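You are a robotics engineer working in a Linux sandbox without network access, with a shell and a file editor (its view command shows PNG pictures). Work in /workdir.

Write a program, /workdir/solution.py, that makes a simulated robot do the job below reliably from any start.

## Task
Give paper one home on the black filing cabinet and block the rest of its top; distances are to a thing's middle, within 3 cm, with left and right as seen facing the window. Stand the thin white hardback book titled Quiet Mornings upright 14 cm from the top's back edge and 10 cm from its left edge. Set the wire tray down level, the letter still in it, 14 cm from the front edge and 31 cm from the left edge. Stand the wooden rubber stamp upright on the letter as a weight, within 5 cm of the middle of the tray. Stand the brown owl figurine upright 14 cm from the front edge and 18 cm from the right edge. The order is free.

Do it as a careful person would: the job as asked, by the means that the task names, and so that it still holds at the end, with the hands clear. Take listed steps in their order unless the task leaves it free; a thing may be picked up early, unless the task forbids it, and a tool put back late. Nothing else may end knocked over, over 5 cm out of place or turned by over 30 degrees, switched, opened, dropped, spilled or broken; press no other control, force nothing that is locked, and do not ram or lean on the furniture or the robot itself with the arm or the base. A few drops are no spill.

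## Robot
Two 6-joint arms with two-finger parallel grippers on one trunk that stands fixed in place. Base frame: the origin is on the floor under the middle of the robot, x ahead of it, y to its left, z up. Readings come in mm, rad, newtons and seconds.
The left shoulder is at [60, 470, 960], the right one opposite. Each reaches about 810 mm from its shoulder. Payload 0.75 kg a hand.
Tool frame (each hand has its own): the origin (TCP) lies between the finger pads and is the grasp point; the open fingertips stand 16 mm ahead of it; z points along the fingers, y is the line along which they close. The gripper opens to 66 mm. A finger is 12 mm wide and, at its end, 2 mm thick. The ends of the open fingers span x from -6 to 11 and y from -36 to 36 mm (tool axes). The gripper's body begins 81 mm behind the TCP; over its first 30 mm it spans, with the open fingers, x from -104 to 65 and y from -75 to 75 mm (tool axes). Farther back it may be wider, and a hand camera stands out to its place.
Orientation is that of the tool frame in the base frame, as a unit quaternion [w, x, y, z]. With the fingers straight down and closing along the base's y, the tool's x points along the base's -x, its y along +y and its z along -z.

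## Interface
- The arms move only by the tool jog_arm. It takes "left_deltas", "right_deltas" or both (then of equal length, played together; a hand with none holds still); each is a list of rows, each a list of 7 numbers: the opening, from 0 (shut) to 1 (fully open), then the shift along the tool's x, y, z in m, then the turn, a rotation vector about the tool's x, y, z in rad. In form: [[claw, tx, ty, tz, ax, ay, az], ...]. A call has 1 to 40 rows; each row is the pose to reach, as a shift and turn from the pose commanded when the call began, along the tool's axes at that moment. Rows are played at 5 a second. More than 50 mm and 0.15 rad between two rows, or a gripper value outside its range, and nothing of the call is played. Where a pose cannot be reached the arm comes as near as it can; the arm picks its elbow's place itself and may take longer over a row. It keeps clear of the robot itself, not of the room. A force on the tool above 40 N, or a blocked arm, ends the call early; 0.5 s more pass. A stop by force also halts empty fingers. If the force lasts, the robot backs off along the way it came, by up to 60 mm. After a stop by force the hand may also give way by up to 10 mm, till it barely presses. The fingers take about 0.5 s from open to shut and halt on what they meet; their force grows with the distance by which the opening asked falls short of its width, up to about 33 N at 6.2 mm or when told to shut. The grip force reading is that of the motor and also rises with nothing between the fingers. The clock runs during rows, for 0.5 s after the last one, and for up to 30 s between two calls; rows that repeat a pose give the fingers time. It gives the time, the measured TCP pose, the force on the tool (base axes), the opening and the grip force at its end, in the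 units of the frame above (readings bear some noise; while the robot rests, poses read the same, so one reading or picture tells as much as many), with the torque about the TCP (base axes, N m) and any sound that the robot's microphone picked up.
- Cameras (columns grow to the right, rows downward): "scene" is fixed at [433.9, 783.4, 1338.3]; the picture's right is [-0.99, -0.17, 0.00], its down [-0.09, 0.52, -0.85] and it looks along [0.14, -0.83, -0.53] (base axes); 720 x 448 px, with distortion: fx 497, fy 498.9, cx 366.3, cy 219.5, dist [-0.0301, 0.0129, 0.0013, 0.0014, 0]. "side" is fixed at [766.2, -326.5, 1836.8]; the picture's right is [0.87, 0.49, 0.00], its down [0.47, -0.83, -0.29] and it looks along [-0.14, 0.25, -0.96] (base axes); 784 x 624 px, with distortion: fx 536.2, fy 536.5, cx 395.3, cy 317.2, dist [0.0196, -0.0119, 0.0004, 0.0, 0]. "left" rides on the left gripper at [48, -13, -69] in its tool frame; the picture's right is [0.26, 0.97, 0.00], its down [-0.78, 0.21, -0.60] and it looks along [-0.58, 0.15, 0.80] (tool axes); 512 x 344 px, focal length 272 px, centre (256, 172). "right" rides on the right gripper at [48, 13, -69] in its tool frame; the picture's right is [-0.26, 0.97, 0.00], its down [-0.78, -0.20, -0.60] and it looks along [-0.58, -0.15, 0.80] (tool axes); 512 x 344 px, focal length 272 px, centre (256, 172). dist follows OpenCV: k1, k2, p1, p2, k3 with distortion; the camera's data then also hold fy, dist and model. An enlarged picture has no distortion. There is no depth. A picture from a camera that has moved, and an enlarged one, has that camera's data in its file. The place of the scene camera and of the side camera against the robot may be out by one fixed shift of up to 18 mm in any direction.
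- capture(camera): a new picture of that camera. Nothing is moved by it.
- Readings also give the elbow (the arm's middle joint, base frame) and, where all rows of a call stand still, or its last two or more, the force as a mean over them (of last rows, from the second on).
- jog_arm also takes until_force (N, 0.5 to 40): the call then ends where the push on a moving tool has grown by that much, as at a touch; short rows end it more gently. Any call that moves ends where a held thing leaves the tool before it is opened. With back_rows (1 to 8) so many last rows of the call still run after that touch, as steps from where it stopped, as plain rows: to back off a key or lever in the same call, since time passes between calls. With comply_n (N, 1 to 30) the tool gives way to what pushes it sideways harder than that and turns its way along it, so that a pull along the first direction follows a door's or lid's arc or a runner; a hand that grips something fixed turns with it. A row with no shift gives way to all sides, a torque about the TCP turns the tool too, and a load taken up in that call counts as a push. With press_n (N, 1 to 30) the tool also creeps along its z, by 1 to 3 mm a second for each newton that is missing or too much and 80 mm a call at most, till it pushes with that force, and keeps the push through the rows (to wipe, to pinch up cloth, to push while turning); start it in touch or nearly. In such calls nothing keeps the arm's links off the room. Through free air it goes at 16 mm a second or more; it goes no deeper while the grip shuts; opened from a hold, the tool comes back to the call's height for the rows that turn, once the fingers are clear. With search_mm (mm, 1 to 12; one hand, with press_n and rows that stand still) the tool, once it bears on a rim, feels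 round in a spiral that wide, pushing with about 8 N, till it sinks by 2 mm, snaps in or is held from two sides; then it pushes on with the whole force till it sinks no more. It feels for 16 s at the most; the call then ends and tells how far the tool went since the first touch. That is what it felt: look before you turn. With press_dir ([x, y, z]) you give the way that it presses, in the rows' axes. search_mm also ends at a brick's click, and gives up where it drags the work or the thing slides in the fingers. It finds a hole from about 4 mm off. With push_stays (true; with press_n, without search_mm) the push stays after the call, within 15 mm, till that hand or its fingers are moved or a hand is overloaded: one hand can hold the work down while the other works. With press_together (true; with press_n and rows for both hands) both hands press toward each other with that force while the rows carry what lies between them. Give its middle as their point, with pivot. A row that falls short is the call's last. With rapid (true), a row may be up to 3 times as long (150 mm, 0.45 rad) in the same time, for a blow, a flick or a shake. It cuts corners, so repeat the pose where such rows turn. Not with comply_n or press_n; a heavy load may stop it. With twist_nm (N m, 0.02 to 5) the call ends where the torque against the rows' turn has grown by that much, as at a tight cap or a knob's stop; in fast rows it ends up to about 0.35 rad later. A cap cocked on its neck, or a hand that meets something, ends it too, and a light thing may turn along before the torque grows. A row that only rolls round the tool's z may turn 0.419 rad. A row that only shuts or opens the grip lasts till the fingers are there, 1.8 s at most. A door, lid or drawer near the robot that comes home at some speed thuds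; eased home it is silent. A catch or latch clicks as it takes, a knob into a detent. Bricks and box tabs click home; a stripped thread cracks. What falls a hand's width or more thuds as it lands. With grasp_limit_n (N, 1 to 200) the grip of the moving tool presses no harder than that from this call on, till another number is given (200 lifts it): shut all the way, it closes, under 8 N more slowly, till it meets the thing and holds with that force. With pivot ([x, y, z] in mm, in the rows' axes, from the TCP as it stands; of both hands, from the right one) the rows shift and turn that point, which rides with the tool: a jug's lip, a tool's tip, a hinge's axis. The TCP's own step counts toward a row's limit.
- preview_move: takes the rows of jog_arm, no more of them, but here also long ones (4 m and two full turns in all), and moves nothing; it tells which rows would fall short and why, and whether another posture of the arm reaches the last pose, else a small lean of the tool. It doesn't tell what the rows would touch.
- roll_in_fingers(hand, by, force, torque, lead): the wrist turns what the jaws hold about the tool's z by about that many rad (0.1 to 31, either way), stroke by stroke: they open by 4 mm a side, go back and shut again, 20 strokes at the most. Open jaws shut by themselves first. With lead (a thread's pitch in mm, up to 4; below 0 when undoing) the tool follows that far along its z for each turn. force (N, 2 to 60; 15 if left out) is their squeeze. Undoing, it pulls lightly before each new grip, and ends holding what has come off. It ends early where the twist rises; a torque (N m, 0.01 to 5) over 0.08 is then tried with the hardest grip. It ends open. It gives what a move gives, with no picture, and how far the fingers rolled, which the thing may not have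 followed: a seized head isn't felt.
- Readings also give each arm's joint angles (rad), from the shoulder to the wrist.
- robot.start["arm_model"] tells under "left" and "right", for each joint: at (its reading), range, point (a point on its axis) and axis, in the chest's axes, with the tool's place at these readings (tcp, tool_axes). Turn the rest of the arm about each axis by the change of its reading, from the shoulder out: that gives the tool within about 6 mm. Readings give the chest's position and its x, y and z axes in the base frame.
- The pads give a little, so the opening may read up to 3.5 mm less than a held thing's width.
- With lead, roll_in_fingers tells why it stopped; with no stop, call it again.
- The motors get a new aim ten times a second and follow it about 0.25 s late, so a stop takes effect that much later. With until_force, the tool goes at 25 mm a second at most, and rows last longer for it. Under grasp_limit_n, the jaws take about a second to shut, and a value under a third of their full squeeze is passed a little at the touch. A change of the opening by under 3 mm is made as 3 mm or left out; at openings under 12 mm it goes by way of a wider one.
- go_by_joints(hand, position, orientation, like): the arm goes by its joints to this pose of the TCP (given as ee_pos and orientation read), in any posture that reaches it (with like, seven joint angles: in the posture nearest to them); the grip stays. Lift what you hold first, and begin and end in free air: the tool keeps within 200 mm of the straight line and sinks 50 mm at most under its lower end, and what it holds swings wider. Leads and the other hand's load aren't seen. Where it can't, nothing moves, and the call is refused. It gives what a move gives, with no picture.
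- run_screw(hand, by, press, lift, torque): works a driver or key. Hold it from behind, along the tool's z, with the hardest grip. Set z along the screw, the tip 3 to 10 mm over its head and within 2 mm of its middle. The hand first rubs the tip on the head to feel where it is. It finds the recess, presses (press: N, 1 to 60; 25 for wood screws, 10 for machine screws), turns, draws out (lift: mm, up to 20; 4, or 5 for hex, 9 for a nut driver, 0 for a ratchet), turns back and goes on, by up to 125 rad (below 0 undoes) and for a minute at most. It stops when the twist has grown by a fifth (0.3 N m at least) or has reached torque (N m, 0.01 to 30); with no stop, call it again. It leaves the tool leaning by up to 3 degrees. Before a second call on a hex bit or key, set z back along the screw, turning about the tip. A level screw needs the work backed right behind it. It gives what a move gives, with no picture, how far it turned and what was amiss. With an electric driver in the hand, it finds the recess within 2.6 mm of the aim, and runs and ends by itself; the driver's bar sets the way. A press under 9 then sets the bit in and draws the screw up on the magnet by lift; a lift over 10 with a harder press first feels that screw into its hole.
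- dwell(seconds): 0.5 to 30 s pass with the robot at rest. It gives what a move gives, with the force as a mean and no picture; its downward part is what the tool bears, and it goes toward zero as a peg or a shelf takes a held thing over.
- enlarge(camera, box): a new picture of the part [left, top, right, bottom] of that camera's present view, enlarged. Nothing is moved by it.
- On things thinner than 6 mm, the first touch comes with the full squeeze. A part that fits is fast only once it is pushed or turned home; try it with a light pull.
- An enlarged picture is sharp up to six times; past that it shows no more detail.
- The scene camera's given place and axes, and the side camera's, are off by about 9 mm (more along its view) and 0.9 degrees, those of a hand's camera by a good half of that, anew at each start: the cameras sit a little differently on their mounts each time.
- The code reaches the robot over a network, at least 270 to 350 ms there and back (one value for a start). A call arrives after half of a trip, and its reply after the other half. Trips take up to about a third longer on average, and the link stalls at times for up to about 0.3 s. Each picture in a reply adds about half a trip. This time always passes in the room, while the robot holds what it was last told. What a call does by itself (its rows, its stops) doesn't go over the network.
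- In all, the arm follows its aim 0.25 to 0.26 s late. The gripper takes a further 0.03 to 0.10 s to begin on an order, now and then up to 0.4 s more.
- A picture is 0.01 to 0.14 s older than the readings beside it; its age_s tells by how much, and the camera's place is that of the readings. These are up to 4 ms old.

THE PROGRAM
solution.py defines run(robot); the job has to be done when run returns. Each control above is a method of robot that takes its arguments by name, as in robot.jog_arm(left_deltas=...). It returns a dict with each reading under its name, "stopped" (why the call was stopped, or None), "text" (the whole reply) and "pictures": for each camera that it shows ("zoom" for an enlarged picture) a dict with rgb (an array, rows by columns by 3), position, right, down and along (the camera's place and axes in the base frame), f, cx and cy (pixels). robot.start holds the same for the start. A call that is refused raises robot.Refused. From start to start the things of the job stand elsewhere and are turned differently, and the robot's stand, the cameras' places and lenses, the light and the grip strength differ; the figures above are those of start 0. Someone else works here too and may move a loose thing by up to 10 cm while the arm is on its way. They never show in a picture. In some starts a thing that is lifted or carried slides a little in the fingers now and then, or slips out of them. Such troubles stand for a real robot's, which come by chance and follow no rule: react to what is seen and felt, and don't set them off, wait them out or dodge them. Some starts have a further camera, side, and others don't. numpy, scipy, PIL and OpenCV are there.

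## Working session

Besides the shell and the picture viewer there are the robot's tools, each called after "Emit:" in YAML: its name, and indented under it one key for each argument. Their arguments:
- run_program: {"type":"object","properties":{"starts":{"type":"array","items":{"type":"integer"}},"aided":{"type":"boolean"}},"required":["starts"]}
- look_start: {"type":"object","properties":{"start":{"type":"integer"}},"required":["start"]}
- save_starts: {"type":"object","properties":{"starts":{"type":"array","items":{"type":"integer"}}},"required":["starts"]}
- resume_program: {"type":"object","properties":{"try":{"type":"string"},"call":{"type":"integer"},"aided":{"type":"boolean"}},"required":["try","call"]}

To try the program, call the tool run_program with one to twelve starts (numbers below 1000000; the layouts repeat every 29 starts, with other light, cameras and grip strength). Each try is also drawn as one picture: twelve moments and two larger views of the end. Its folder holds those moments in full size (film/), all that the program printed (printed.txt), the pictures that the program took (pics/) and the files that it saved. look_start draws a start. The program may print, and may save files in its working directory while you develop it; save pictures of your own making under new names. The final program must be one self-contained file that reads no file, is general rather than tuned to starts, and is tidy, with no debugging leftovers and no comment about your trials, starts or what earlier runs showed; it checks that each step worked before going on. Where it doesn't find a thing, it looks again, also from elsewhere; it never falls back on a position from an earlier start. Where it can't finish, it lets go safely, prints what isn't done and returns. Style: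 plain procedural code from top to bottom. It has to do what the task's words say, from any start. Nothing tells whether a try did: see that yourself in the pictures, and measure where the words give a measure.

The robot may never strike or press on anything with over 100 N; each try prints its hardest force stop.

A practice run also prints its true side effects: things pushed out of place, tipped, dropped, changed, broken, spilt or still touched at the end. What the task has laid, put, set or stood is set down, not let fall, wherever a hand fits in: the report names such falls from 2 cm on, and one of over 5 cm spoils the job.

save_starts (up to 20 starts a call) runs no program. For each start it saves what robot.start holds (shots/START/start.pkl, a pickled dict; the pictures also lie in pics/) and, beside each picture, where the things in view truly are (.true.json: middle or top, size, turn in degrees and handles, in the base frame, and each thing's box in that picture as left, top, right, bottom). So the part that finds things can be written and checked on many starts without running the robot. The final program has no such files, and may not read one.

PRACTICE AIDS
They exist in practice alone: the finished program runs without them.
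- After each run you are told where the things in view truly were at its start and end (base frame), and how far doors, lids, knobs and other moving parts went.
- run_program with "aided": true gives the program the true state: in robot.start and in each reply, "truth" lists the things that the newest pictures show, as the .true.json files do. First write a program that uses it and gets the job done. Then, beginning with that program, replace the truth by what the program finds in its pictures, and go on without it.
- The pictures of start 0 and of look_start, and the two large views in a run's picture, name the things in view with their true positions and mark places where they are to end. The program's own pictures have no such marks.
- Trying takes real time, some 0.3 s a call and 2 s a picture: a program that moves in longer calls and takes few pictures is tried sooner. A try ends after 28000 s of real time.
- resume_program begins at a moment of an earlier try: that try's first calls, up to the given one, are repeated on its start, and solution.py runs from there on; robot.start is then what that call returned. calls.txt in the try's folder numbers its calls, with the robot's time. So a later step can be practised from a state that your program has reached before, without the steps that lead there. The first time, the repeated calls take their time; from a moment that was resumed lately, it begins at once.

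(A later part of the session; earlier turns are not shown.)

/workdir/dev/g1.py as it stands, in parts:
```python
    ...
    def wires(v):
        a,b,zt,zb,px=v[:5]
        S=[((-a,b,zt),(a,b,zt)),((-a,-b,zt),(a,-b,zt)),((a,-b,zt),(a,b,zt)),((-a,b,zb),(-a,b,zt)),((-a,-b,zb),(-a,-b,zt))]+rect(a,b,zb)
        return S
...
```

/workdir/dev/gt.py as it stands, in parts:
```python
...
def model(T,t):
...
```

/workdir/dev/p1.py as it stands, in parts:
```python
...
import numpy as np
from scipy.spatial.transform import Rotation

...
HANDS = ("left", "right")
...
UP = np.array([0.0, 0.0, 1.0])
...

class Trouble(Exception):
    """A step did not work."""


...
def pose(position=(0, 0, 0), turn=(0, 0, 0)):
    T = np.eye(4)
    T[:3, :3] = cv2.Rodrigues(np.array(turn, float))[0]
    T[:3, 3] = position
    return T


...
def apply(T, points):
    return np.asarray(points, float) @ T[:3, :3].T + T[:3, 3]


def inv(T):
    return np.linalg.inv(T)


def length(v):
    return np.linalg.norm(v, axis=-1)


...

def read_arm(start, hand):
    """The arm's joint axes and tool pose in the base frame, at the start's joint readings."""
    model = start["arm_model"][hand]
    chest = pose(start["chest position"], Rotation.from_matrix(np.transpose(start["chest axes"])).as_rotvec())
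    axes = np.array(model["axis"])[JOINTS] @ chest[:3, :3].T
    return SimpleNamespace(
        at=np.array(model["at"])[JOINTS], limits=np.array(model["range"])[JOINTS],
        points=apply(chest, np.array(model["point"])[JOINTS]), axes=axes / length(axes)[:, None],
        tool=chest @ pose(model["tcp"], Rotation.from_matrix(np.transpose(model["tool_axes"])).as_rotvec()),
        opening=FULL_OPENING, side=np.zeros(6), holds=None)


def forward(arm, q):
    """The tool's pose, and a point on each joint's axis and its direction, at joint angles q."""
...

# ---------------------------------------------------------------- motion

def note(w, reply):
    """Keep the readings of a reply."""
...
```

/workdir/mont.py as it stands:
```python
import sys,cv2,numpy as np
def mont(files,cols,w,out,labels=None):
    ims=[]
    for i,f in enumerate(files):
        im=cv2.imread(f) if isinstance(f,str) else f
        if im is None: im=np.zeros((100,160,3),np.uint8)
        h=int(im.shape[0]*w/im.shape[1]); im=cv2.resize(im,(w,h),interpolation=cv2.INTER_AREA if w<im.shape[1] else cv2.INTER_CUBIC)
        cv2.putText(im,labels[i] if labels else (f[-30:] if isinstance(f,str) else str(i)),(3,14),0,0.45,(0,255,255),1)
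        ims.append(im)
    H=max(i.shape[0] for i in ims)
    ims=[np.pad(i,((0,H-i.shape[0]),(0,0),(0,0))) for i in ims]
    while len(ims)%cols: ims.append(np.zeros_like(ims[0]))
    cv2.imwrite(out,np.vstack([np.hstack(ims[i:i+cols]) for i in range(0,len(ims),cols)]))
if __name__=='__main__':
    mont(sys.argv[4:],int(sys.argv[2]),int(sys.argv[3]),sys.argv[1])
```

View /workdir/view/a.png

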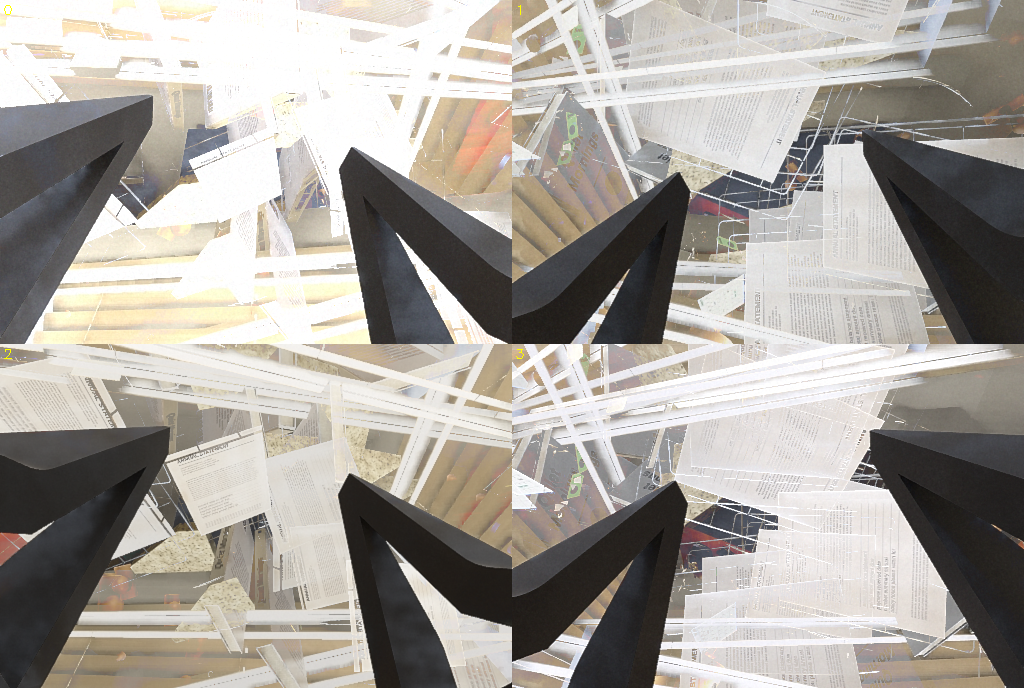

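```bash
cd /workdir/dev; sed -i 's/^from scipy.spatial.transform import Rotation/from scipy.spatial import ConvexHull\nfrom scipy.spatial.transform import Rotation/' p1.py
python3 - <<'E'
s=open('p1.py').read()
s=s.replace('''    return SimpleNamespace(
        at=''','''    tool = chest @ pose(model["tcp"], Rotation.from_matrix(np.transpose(model["tool_axes"])).as_rotvec())
    return SimpleNamespace(
        at=''').replace('''        tool=chest @ pose(model["tcp"], Rotation.from_matrix(np.transpose(model["tool_axes"])).as_rotvec()),
        opening''','''        tool=tool, mount=inv(tool) @ given_camera(start["pictures"][hand]), errors=np.zeros(len(ERROR_SPREAD)),
        opening''')
s=s.replace('''def read_arm(''','''def given_camera(picture):
    """A camera's pose as the robot gives it: x right, y down, z along."""
    axes = np.transpose([picture["right"], picture["down"], picture["along"]])
    return pose(picture["position"], Rotation.from_matrix(axes).as_rotvec())


def read_arm(''')
s=s.replace('''

class Trouble''','''# What the readings may be out by: six joint offsets, the sag of three joints, the camera's turn and shift on its mount.
ERROR_SPREAD = np.array([0.015] * 3 + [0.05] * 3 + [0.002, 0.003, 0.006] + [0.012] * 3 + [6.0] * 3)


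class Trouble''')
s=s.replace('''

# ---------------------------------------------------------------- motion''','''

def gravity_load(arm, q):
    """Rough torques (N m) of the arm's own weight on the shoulder, elbow and wrist."""
    tool, points, axes = forward(arm, q)
    middles = np.array([points[1] + points[2], points[2] + points[4], points[4] + tool[:3, 3]]) / 2
    return np.array([axes[j] @ np.cross(np.sum(middles[k:] - points[j], axis=0), -0.008 * UP)
                     for k, j in enumerate((1, 2, 4))])


def true_angles(arm, q, load):
    angles = q + arm.errors[:6]
    angles[[1, 2, 4]] += arm.errors[6:9] * load
    return angles


def true_tool(arm, q=None):
    """Where the tool really is when the joints read q (by default, now)."""
    q = arm.q if q is None else q
    return forward(arm, true_angles(arm, q, gravity_load(arm, q)))[0]


# ---------------------------------------------------------------- motion''')
open('p1.py','w').write(s)
E
cat > p2.py <<'E'


# ---------------------------------------------------------------- shapes

def block(half_x, half_y, bottom, top):
    return np.array([(i * half_x, j * half_y, z) for i in (-1, 1) for j in (-1, 1) for z in (bottom, top)], float)


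def turned(profile):
    """The corners of a round body, from its (radius, height) profile."""
    angles = np.arange(24) * np.pi / 12
    return np.array([(r * np.cos(a), r * np.sin(a), z) for r, z in profile for a in angles])


def spread_along(a, b, spacing):
    """Points spread over a line, each with the stretch of the line that it stands for."""
    count = max(1, round(length(b - a) / spacing))
    return [(a + (k + 0.5) / count * (b - a), (b - a) / count) for k in range(count)]


def solid(pieces, channel, spacing, hidden_below=-np.inf):
    """A shape of convex pieces that stands out by being higher in this channel of a picture."""
    samples, planes = [], []
    for corners in pieces:
        hull = ConvexHull(corners)
        planes.append(np.unique(hull.equations.round(5), axis=0))
        for face, neighbours in enumerate(hull.neighbors):
            for other in neighbours[neighbours > face]:
                normals = hull.equations[[face, other], :3]
                a, b = corners[np.intersect1d(hull.simplices[face], hull.simplices[other])]
                if normals[0] @ normals[1] < 0.9999 and min(a[2], b[2]) > hidden_below:
                    samples += [(point, step, *normals) for point, step in spread_along(a, b, spacing)]
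    points, steps, first, second = np.transpose(samples, (1, 0, 2))
    return SimpleNamespace(points=points, steps=steps, faces=(first, second), planes=planes, channel=channel)


def wirework(lines, spacing):
    """A shape of thin bright wires."""
    samples = [sample for a, b in np.array(lines, float) for sample in spread_along(a, b, spacing)]
    points, steps = np.transpose(samples, (1, 0, 2))
    return SimpleNamespace(points=points, steps=steps, faces=None, planes=[], channel="light")


def fingers(gap):
    """The ends of the two fingers in the tool frame."""
    return solid([np.array([(x, side * (gap / 2 + y), z) for x, y, z in FINGER]) for side in (-1, 1)], "dark", 2.5, -28)


FINGER = [(8, 0, 16), (-5, 0, 16), (8, 2, 16), (-5, 2, 16), (18, 0, -30), (-18, 0, -30), (18, 20, -30), (-18, 20, -30)]
TOP_HEIGHT, TOP_DEPTH, TOP_WIDTH = 780.0, 510.0, 790.0
BOOK_DEPTH, BOOK_THICKNESS, BOOK_HEIGHT = 160.0, 22.0, 246.0
TRAY_X, TRAY_Y, RIM_HEIGHT, TRAY_FLOOR = 122.0, 172.5, 75.0, 4.5  # to the middle of the wires; the front is open
KNOB_HEIGHT, KNOB_RADIUS = 63.0, 15.0
OWL_HEAD_HEIGHT = 80.0
SHAPES = {
    "cabinet": solid([block(TOP_DEPTH / 2, TOP_WIDTH / 2, -300, -2)], "dark", 12, -100),
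    "book": solid([block(BOOK_DEPTH / 2, BOOK_THICKNESS / 2, 0, BOOK_HEIGHT)], "light", 6),
    "letter": solid([block(108, 139.7, -0.2, 0)], "light", 8),
    "tray": wirework(
        [[(-TRAY_X + 10, y, z), (TRAY_X - 10, y, z)] for y in (-TRAY_Y, TRAY_Y) for z in (TRAY_FLOOR, RIM_HEIGHT)]
        + [[(x, -TRAY_Y + 10, z), (x, TRAY_Y - 10, z)]
           for x, z in ((TRAY_X, RIM_HEIGHT), (TRAY_X, TRAY_FLOOR), (-TRAY_X, TRAY_FLOOR))]
        + [[(x, y, 12), (x, y, RIM_HEIGHT - 8)] for x in (-TRAY_X, -40, 40) for y in (-TRAY_Y, TRAY_Y)], 8),
    "stamp": solid([block(31, 15, 1, 20), turned([(9, 20), (6.5, 50)]),
                    turned([(KNOB_RADIUS * np.sin(a), KNOB_HEIGHT + KNOB_RADIUS * np.cos(a))
                            for a in np.linspace(0.2, 2.7, 9)])], "warm", 4),
    "owl": solid([turned([(26, 0), (26, 7), (19.5, 10)]), turned([(19.5, 10), (30, 36), (27.5, 59), (22.5, 68)]),
                  turned([(22.5, 68), (24.3, 81), (15, 91), (5, 94)])], "warm", 4),
}


# ---------------------------------------------------------------- pictures

def develop(w, hand, picture):
    """Prepare a hand camera's picture for measuring."""
    arm = w.arms[hand]
    red, green, blue = cv2.split(cv2.GaussianBlur(np.float32(picture["rgb"]), (0, 0), 0.7))
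    light = (red + green + blue) / 3 + 12
    return SimpleNamespace(
        hand=hand, q=arm.q, load=gravity_load(arm, arm.q), fingers=fingers(arm.gap), rgb=picture["rgb"],
        mount=inv(forward(arm, arm.q)[0]) @ given_camera(picture), shake=np.zeros(6), edges={},
        f=picture["f"], centre=np.array([picture["cx"], picture["cy"]]) - 0.5, size=np.array(light.shape[::-1]),
        channels={"light": light, "dark": -light, "warm": (red + 12) / (blue + 12)})


def locate(w, pic):
    """Set a picture's tool and camera pose from the arm's calibration, and mask the fingers in it."""
    arm = w.arms[pic.hand]
    pic.tool, pic.points, pic.axes = forward(arm, true_angles(arm, pic.q, pic.load))
    pic.camera = pic.tool @ pic.mount @ pose(arm.errors[12:] + pic.shake[3:], arm.errors[9:12] + pic.shake[:3])
    pic.clear = np.zeros(pic.size[::-1], np.uint8)
    pic.clear[3:-3, 3:-3] = 1
    for side in (-1, 1):
        points = pic.fingers.points[side * pic.fingers.points[:, 1] > 0]
        longer = points + (points - points[points[:, 2].argmax()]) * 0.45
        hull = cv2.convexHull(np.int32(pixels(pic, apply(pic.tool, np.vstack([points, longer])))))
        cv2.fillConvexPoly(pic.clear, hull, 0)
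        cv2.polylines(pic.clear, [hull], True, 0, 9)
    return pic


def pixels(pic, points):
    seen = (points - pic.camera[:3, 3]) @ pic.camera[:3, :3]
    return pic.centre + pic.f * seen[..., :2] / np.maximum(seen[..., 2:], 1.0)


def look_up(image, spots, *layer):
    """An image's values at these pixels; those outside it take the value of its border."""
    return image[(*layer, np.clip(spots[..., 1] + 0.5, 0, image.shape[-2] - 1).astype(int),
                  np.clip(spots[..., 0] + 0.5, 0, image.shape[-1] - 1).astype(int))]


def behind(shape, eye, points):
    """Which points the shape hides from the eye; all in the shape's own frame."""
    hidden = np.zeros(len(points), bool)
    for planes in shape.planes:
        height = planes[:, :3] @ eye + planes[:, 3] + 0.6
        rate = (points - eye) @ planes[:, :3].T
        cut = -height / np.where(np.abs(rate) < 1e-9, 1e-9, rate)
        enter, leave = np.where(rate < 0, cut, 0).max(1), np.where(rate >= 0, cut, 1).min(1)
        hidden |= enter < leave
    return hidden


def outline(shape, T, pic, blockers=()):
    """The visible outline of a shape at pose T: points, inward normals in the picture, and lengths in pixels."""
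    eye = apply(inv(T), pic.camera[:3, 3])
    points, steps = shape.points, shape.steps
    inward = np.cross(steps, points - eye)
    if shape.faces:
        facing = [np.sum(normals * (eye - points), axis=1) > 0 for normals in shape.faces]
        chosen = np.flatnonzero(facing[0] != facing[1])
        chosen = chosen[~behind(shape, eye, points[chosen])]
        away = np.where(facing[0][:, None], shape.faces[0], shape.faces[1])
        back = np.cross(away, steps) * np.sign(np.sum(np.cross(away, steps) * (away - shape.faces[0] - shape.faces[1]), axis=1))[:, None]
        inward = inward * np.sign(np.sum(inward * -back, axis=1))[:, None]
        points, steps, inward = points[chosen], steps[chosen], inward[chosen]
    points, steps, inward = apply(T, points), steps @ T[:3, :3].T, inward @ T[:3, :3].T
    keep = (points - pic.camera[:3, 3]) @ pic.camera[:3, 2] > 20
    for other, place in blockers:
        keep &= ~behind(other, apply(inv(place), pic.camera[:3, 3]), apply(inv(place), points))
    points, steps, normals = points[keep], steps[keep], inward[keep] @ pic.camera[:3, :2]
    spans = length(pixels(pic, points + steps / 2) - pixels(pic, points - steps / 2))
    return points, normals / (length(normals)[:, None] + 1e-9), spans


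def edge_maps(pic, channel, slack):
    """For 16 directions, how near each pixel is to an edge at which the channel rises that way."""
    if (channel, slack) not in pic.edges:
        image = pic.channels[channel]
        image = cv2.GaussianBlur(np.sign(image) * np.log(np.abs(image)), (0, 0), 1.0)
        dx, dy = cv2.Sobel(image, cv2.CV_32F, 1, 0) / 8, cv2.Sobel(image, cv2.CV_32F, 0, 1) / 8
        strength, angle = np.minimum(np.hypot(dx, dy) / 0.06, 1) ** 2 * pic.clear, np.arctan2(dy, dx)
        maps = []
        for k in range(16):
            near = np.float32(strength * np.clip((np.cos(angle - k * np.pi / 8) - 0.85) / 0.11, 0, 1))
            near = cv2.GaussianBlur(cv2.dilate(near, np.ones((slack, slack))), (0, 0), slack / 3)
            maps.append((near - 0.7 * cv2.blur(near, (61, 61))) * pic.clear)
        pic.edges[channel, slack] = np.array(maps)
    return pic.edges[channel, slack]


def match(pic, shape, T, moves, slack, blockers=()):
    """For each move (in the base frame) of the shape from T: its outline's length on edges, and its length in view."""
    points, normals, spans = outline(shape, T, pic, blockers)
    stride = max(1, int(len(spans) * 6 / (np.minimum(spans, 8).sum() + 1)), len(spans) // 70)
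    points, normals, spans = points[::stride], normals[::stride], np.float32(np.minimum(spans[::stride] * stride, 12))
    lens = np.array([[pic.f, 0, pic.centre[0], 0], [0, pic.f, pic.centre[1], 0], [0, 0, 1, 0]]) @ inv(pic.camera)
    seen = np.float32(lens @ moves) @ np.float32(np.vstack([points.T, np.ones(len(points))]))
    spots = np.moveaxis(seen[:, :2] / np.maximum(seen[:, 2:], 1), 1, 2)
    directions = np.round(np.arctan2(normals[:, 1], normals[:, 0]) * 8 / np.pi).astype(int) % 16
    return look_up(edge_maps(pic, shape.channel, slack), spots, directions) @ spans, look_up(pic.clear, spots) @ spans


def measure(pic, shape, T, reach, blockers=()):
    """Find the edges within reach (pixels) of a shape's outline."""
    points, normals, spans = outline(shape, T, pic, blockers)
    spots = pixels(pic, points)
    keep = look_up(pic.clear, spots) > 0
    points, normals, spans, spots = points[keep], normals[keep], np.minimum(spans[keep], 8), spots[keep]
    found, shifts, contrast = np.zeros(len(points), bool), np.zeros(len(points)), np.zeros(len(points))
    if len(points):
        distance = np.median(length(points - pic.camera[:3, 3]))
        half = 2 if shape.faces else max(4, round(9 * pic.f / distance))  # half the edge's or wire's width, in half pixels
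        offsets = np.arange(-2 * reach - half - 1, 2 * reach + half + 2) / 2
        line = spots[:, None] + offsets[:, None] * normals[:, None]
        across = normals[:, None, ::-1] * [1, -1]
        profile = np.mean([cv2.remap(pic.channels[shape.channel], np.float32(line + k * across), None, cv2.INTER_LINEAR,
                                     borderMode=cv2.BORDER_REPLICATE) for k in (-1.5, 0, 1.5)], axis=0)
        before, middle, after = profile[:, :-2 * half], profile[:, half:-half], profile[:, 2 * half:]
        rise = after - before if shape.faces else middle - (before + after) / 2 - np.abs(after - before) / 4
        offsets, rows = offsets[half:-half], np.arange(len(points))
        best = np.clip(np.argmax(rise * np.exp(-0.5 * (offsets / reach) ** 2), axis=1), 1, len(offsets) - 2)
        low, peak, high = rise[rows, best - 1], rise[rows, best], rise[rows, best + 1]
        contrast = peak / np.abs(middle[rows, best])
        found = (peak >= np.maximum(low, high)) & (contrast > 0.07)
        shifts = offsets[best] + 0.25 * (low - high) / np.minimum(low - 2 * peak + high, -1e-9)
    return SimpleNamespace(
        points=apply(inv(T), points[found]), spots=(spots + shifts[:, None] * normals)[found], normals=normals[found],
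        weights=(spans / 8 * np.minimum(contrast / 0.25, 1))[found],
        in_view=spans.sum(), on_edge=spans[found & (np.abs(shifts) < 1.5 + reach / 4)].sum())


def misfit(pic, marks, T):
    """How far (pixels) the marks lie off the outline, and how that changes with a small turn and shift of the shape."""
    points = apply(T, marks.points)
    seen = apply(inv(pic.camera), points)
    slope = np.column_stack([marks.normals, -np.sum(marks.normals * seen[:, :2], axis=1) / seen[:, 2]])
    slope = (slope * pic.f / seen[:, 2:]) @ pic.camera[:3, :3].T
    return np.sum((pixels(pic, points) - marks.spots) * marks.normals, axis=1), np.hstack([np.cross(points, slope), slope])


def screws(axes, points):
    """As columns, the motions (turn, shift of the origin) of turning about these axes through these points."""
    return np.hstack([axes, np.cross(points, axes)]).T


def slides(axes):
    return np.hstack([np.zeros_like(axes), axes]).T
E
cat > load.py <<'E'
import pickle,glob,sys,time; sys.path.append('..')
from mont import mont
for f in ('p1.py','p2.py','p3.py'):
    try: exec(compile(open('/workdir/dev/'+f).read(),f,'exec'))
    except FileNotFoundError: pass
np.set_printoptions(precision=2,suppress=True,linewidth=170)
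def truthd(L): return {t['name']+('_t' if 'top' in t else ''):t for t in L}
def truthposes(L):
    T=truthd(L); o={}
    for n,k,dy in (('book','hardback book',90),('tray','wire letter tray',90),('stamp','rubber stamp',0),('owl','owl figurine',0)):
        if k in T: o[n]=pose([*T[k]['centre'][:2],T[k]['foot_top_z'][0] if T[k]['foot_top_z'][0]>781 else 780],[0,0,np.radians(T[k]['yaw']+dy)])
    if 'filing cabinet top_t' in T: o['cabinet']=pose(T['filing cabinet top_t']['top'])
    if 'letter' in T:
        c=np.array(T['letter']['own_corners']); d=c[1]-c[0]+c[2]-c[3]; o['letter']=pose(c.mean(0)+[0,0,.3],[0,0,np.arctan2(d[1],d[0])])
    return o
def loadrun(r,skip=(5,)):
    D=pickle.load(open(r+'/log.pkl','rb')); w=SimpleNamespace(arms={h:read_arm(D['start'],h) for h in HANDS},things={}); pics=[]
    TR=list(D['start']['truth'])
    for e in D['log']:
        if e['tag'] in skip: continue
        a=w.arms[e['cam']]; a.q=e['q']; a.gap=e['gap']; p=locate(w,develop(w,e['cam'],e['pic'])); p.tag=e['tag']; pics.append(p); TR+=e['truth']
    return w,pics,truthposes(TR)
def overlay(pic,items,s=1,mask=False):
    im=cv2.resize(pic.rgb[...,::-1].copy(),None,fx=s,fy=s,interpolation=cv2.INTER_CUBIC)
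    if mask: im[cv2.resize(pic.clear,None,fx=s,fy=s)==0]//=2; im[cv2.resize(pic.clear,None,fx=s,fy=s)==0]+=np.uint8([40,0,40])
    for sh,T in items:
        P,N,S=outline(sh,T,pic)
        for u,n in zip(pixels(pic,P),N):
            if np.abs(u).max()<3000:
                a=(u+.5)*s-.5; cv2.circle(im,tuple(np.int32(a*16).tolist()),11,(0,255,0),-1,cv2.LINE_AA,4)
                if mask: cv2.line(im,tuple(np.int32(a).tolist()),tuple(np.int32(a+n*4).tolist()),(0,0,255))
    return im
E
cat > t1.py <<'E'
from load import *
w,pics,T=loadrun('../runs/007_start2',skip=())
ims=[overlay(p,[(p.fingers,p.tool)]+[(SHAPES[n],T[n]) for n in T],mask=True) for p in (pics[10],pics[11],pics[13],pics[17])]
mont(ims,2,640,'../view/a.png')
E
python3 t1.py
```

```text
(no output)
```

View /workdir/view/a.png

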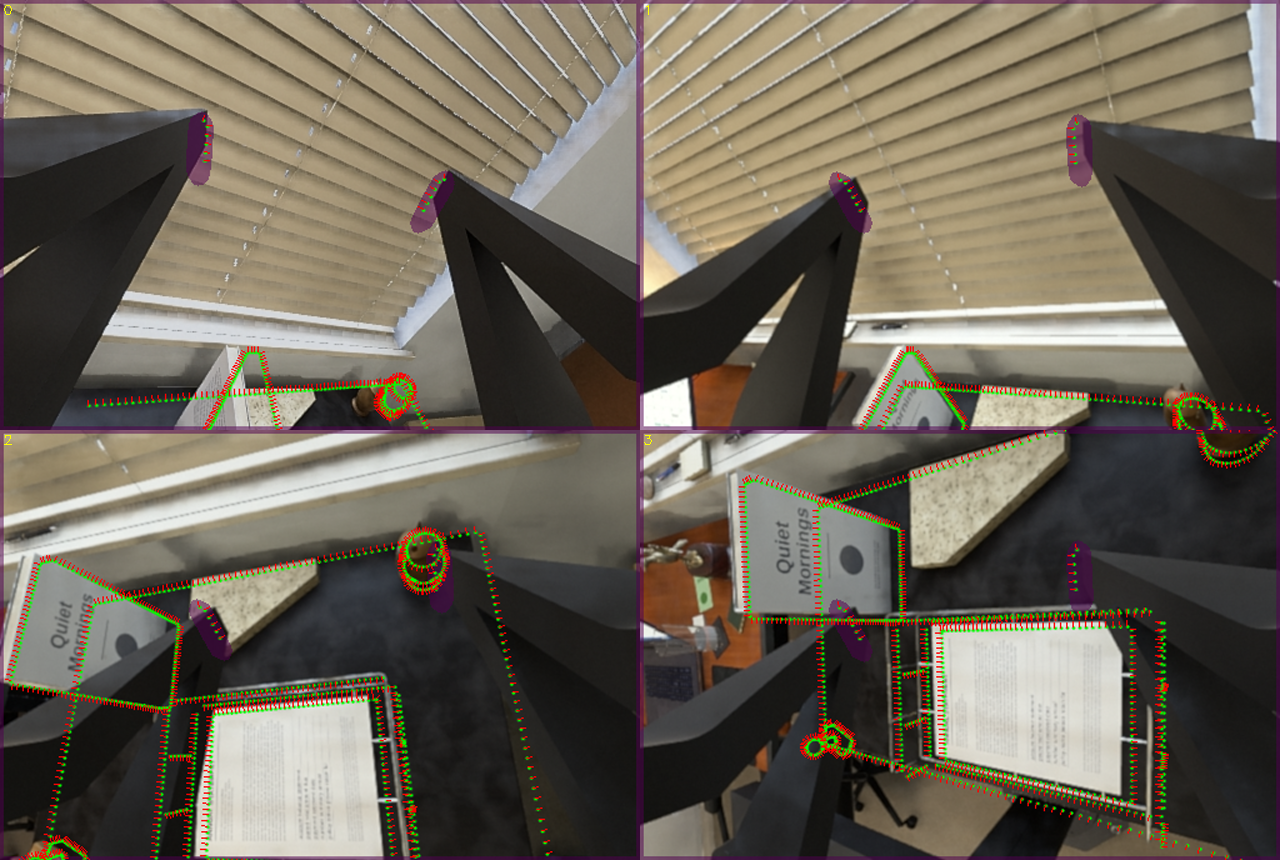

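```bash
cd /workdir; ls; ls dev runs
```

```text
dev
mont.py
pics
runs
shots
solution.py
start0
summ.py
view
dev:
cal.py
exp1.py
exp2.py
exp3.py
fing.py
g1.py
g2.py
gt.py
kin.py
load.py
p1.py
p2.py
t1.py
vis.py

runs:
003_start0
004_start15
004_start3
004_start5
005_start0
005_start11
005_start2
006_start0
006_start11
007_start0
007_start10
007_start11
007_start13
007_start14
007_start16
007_start17
007_start2
007_start26
007_start28
007_start3
007_start8
```

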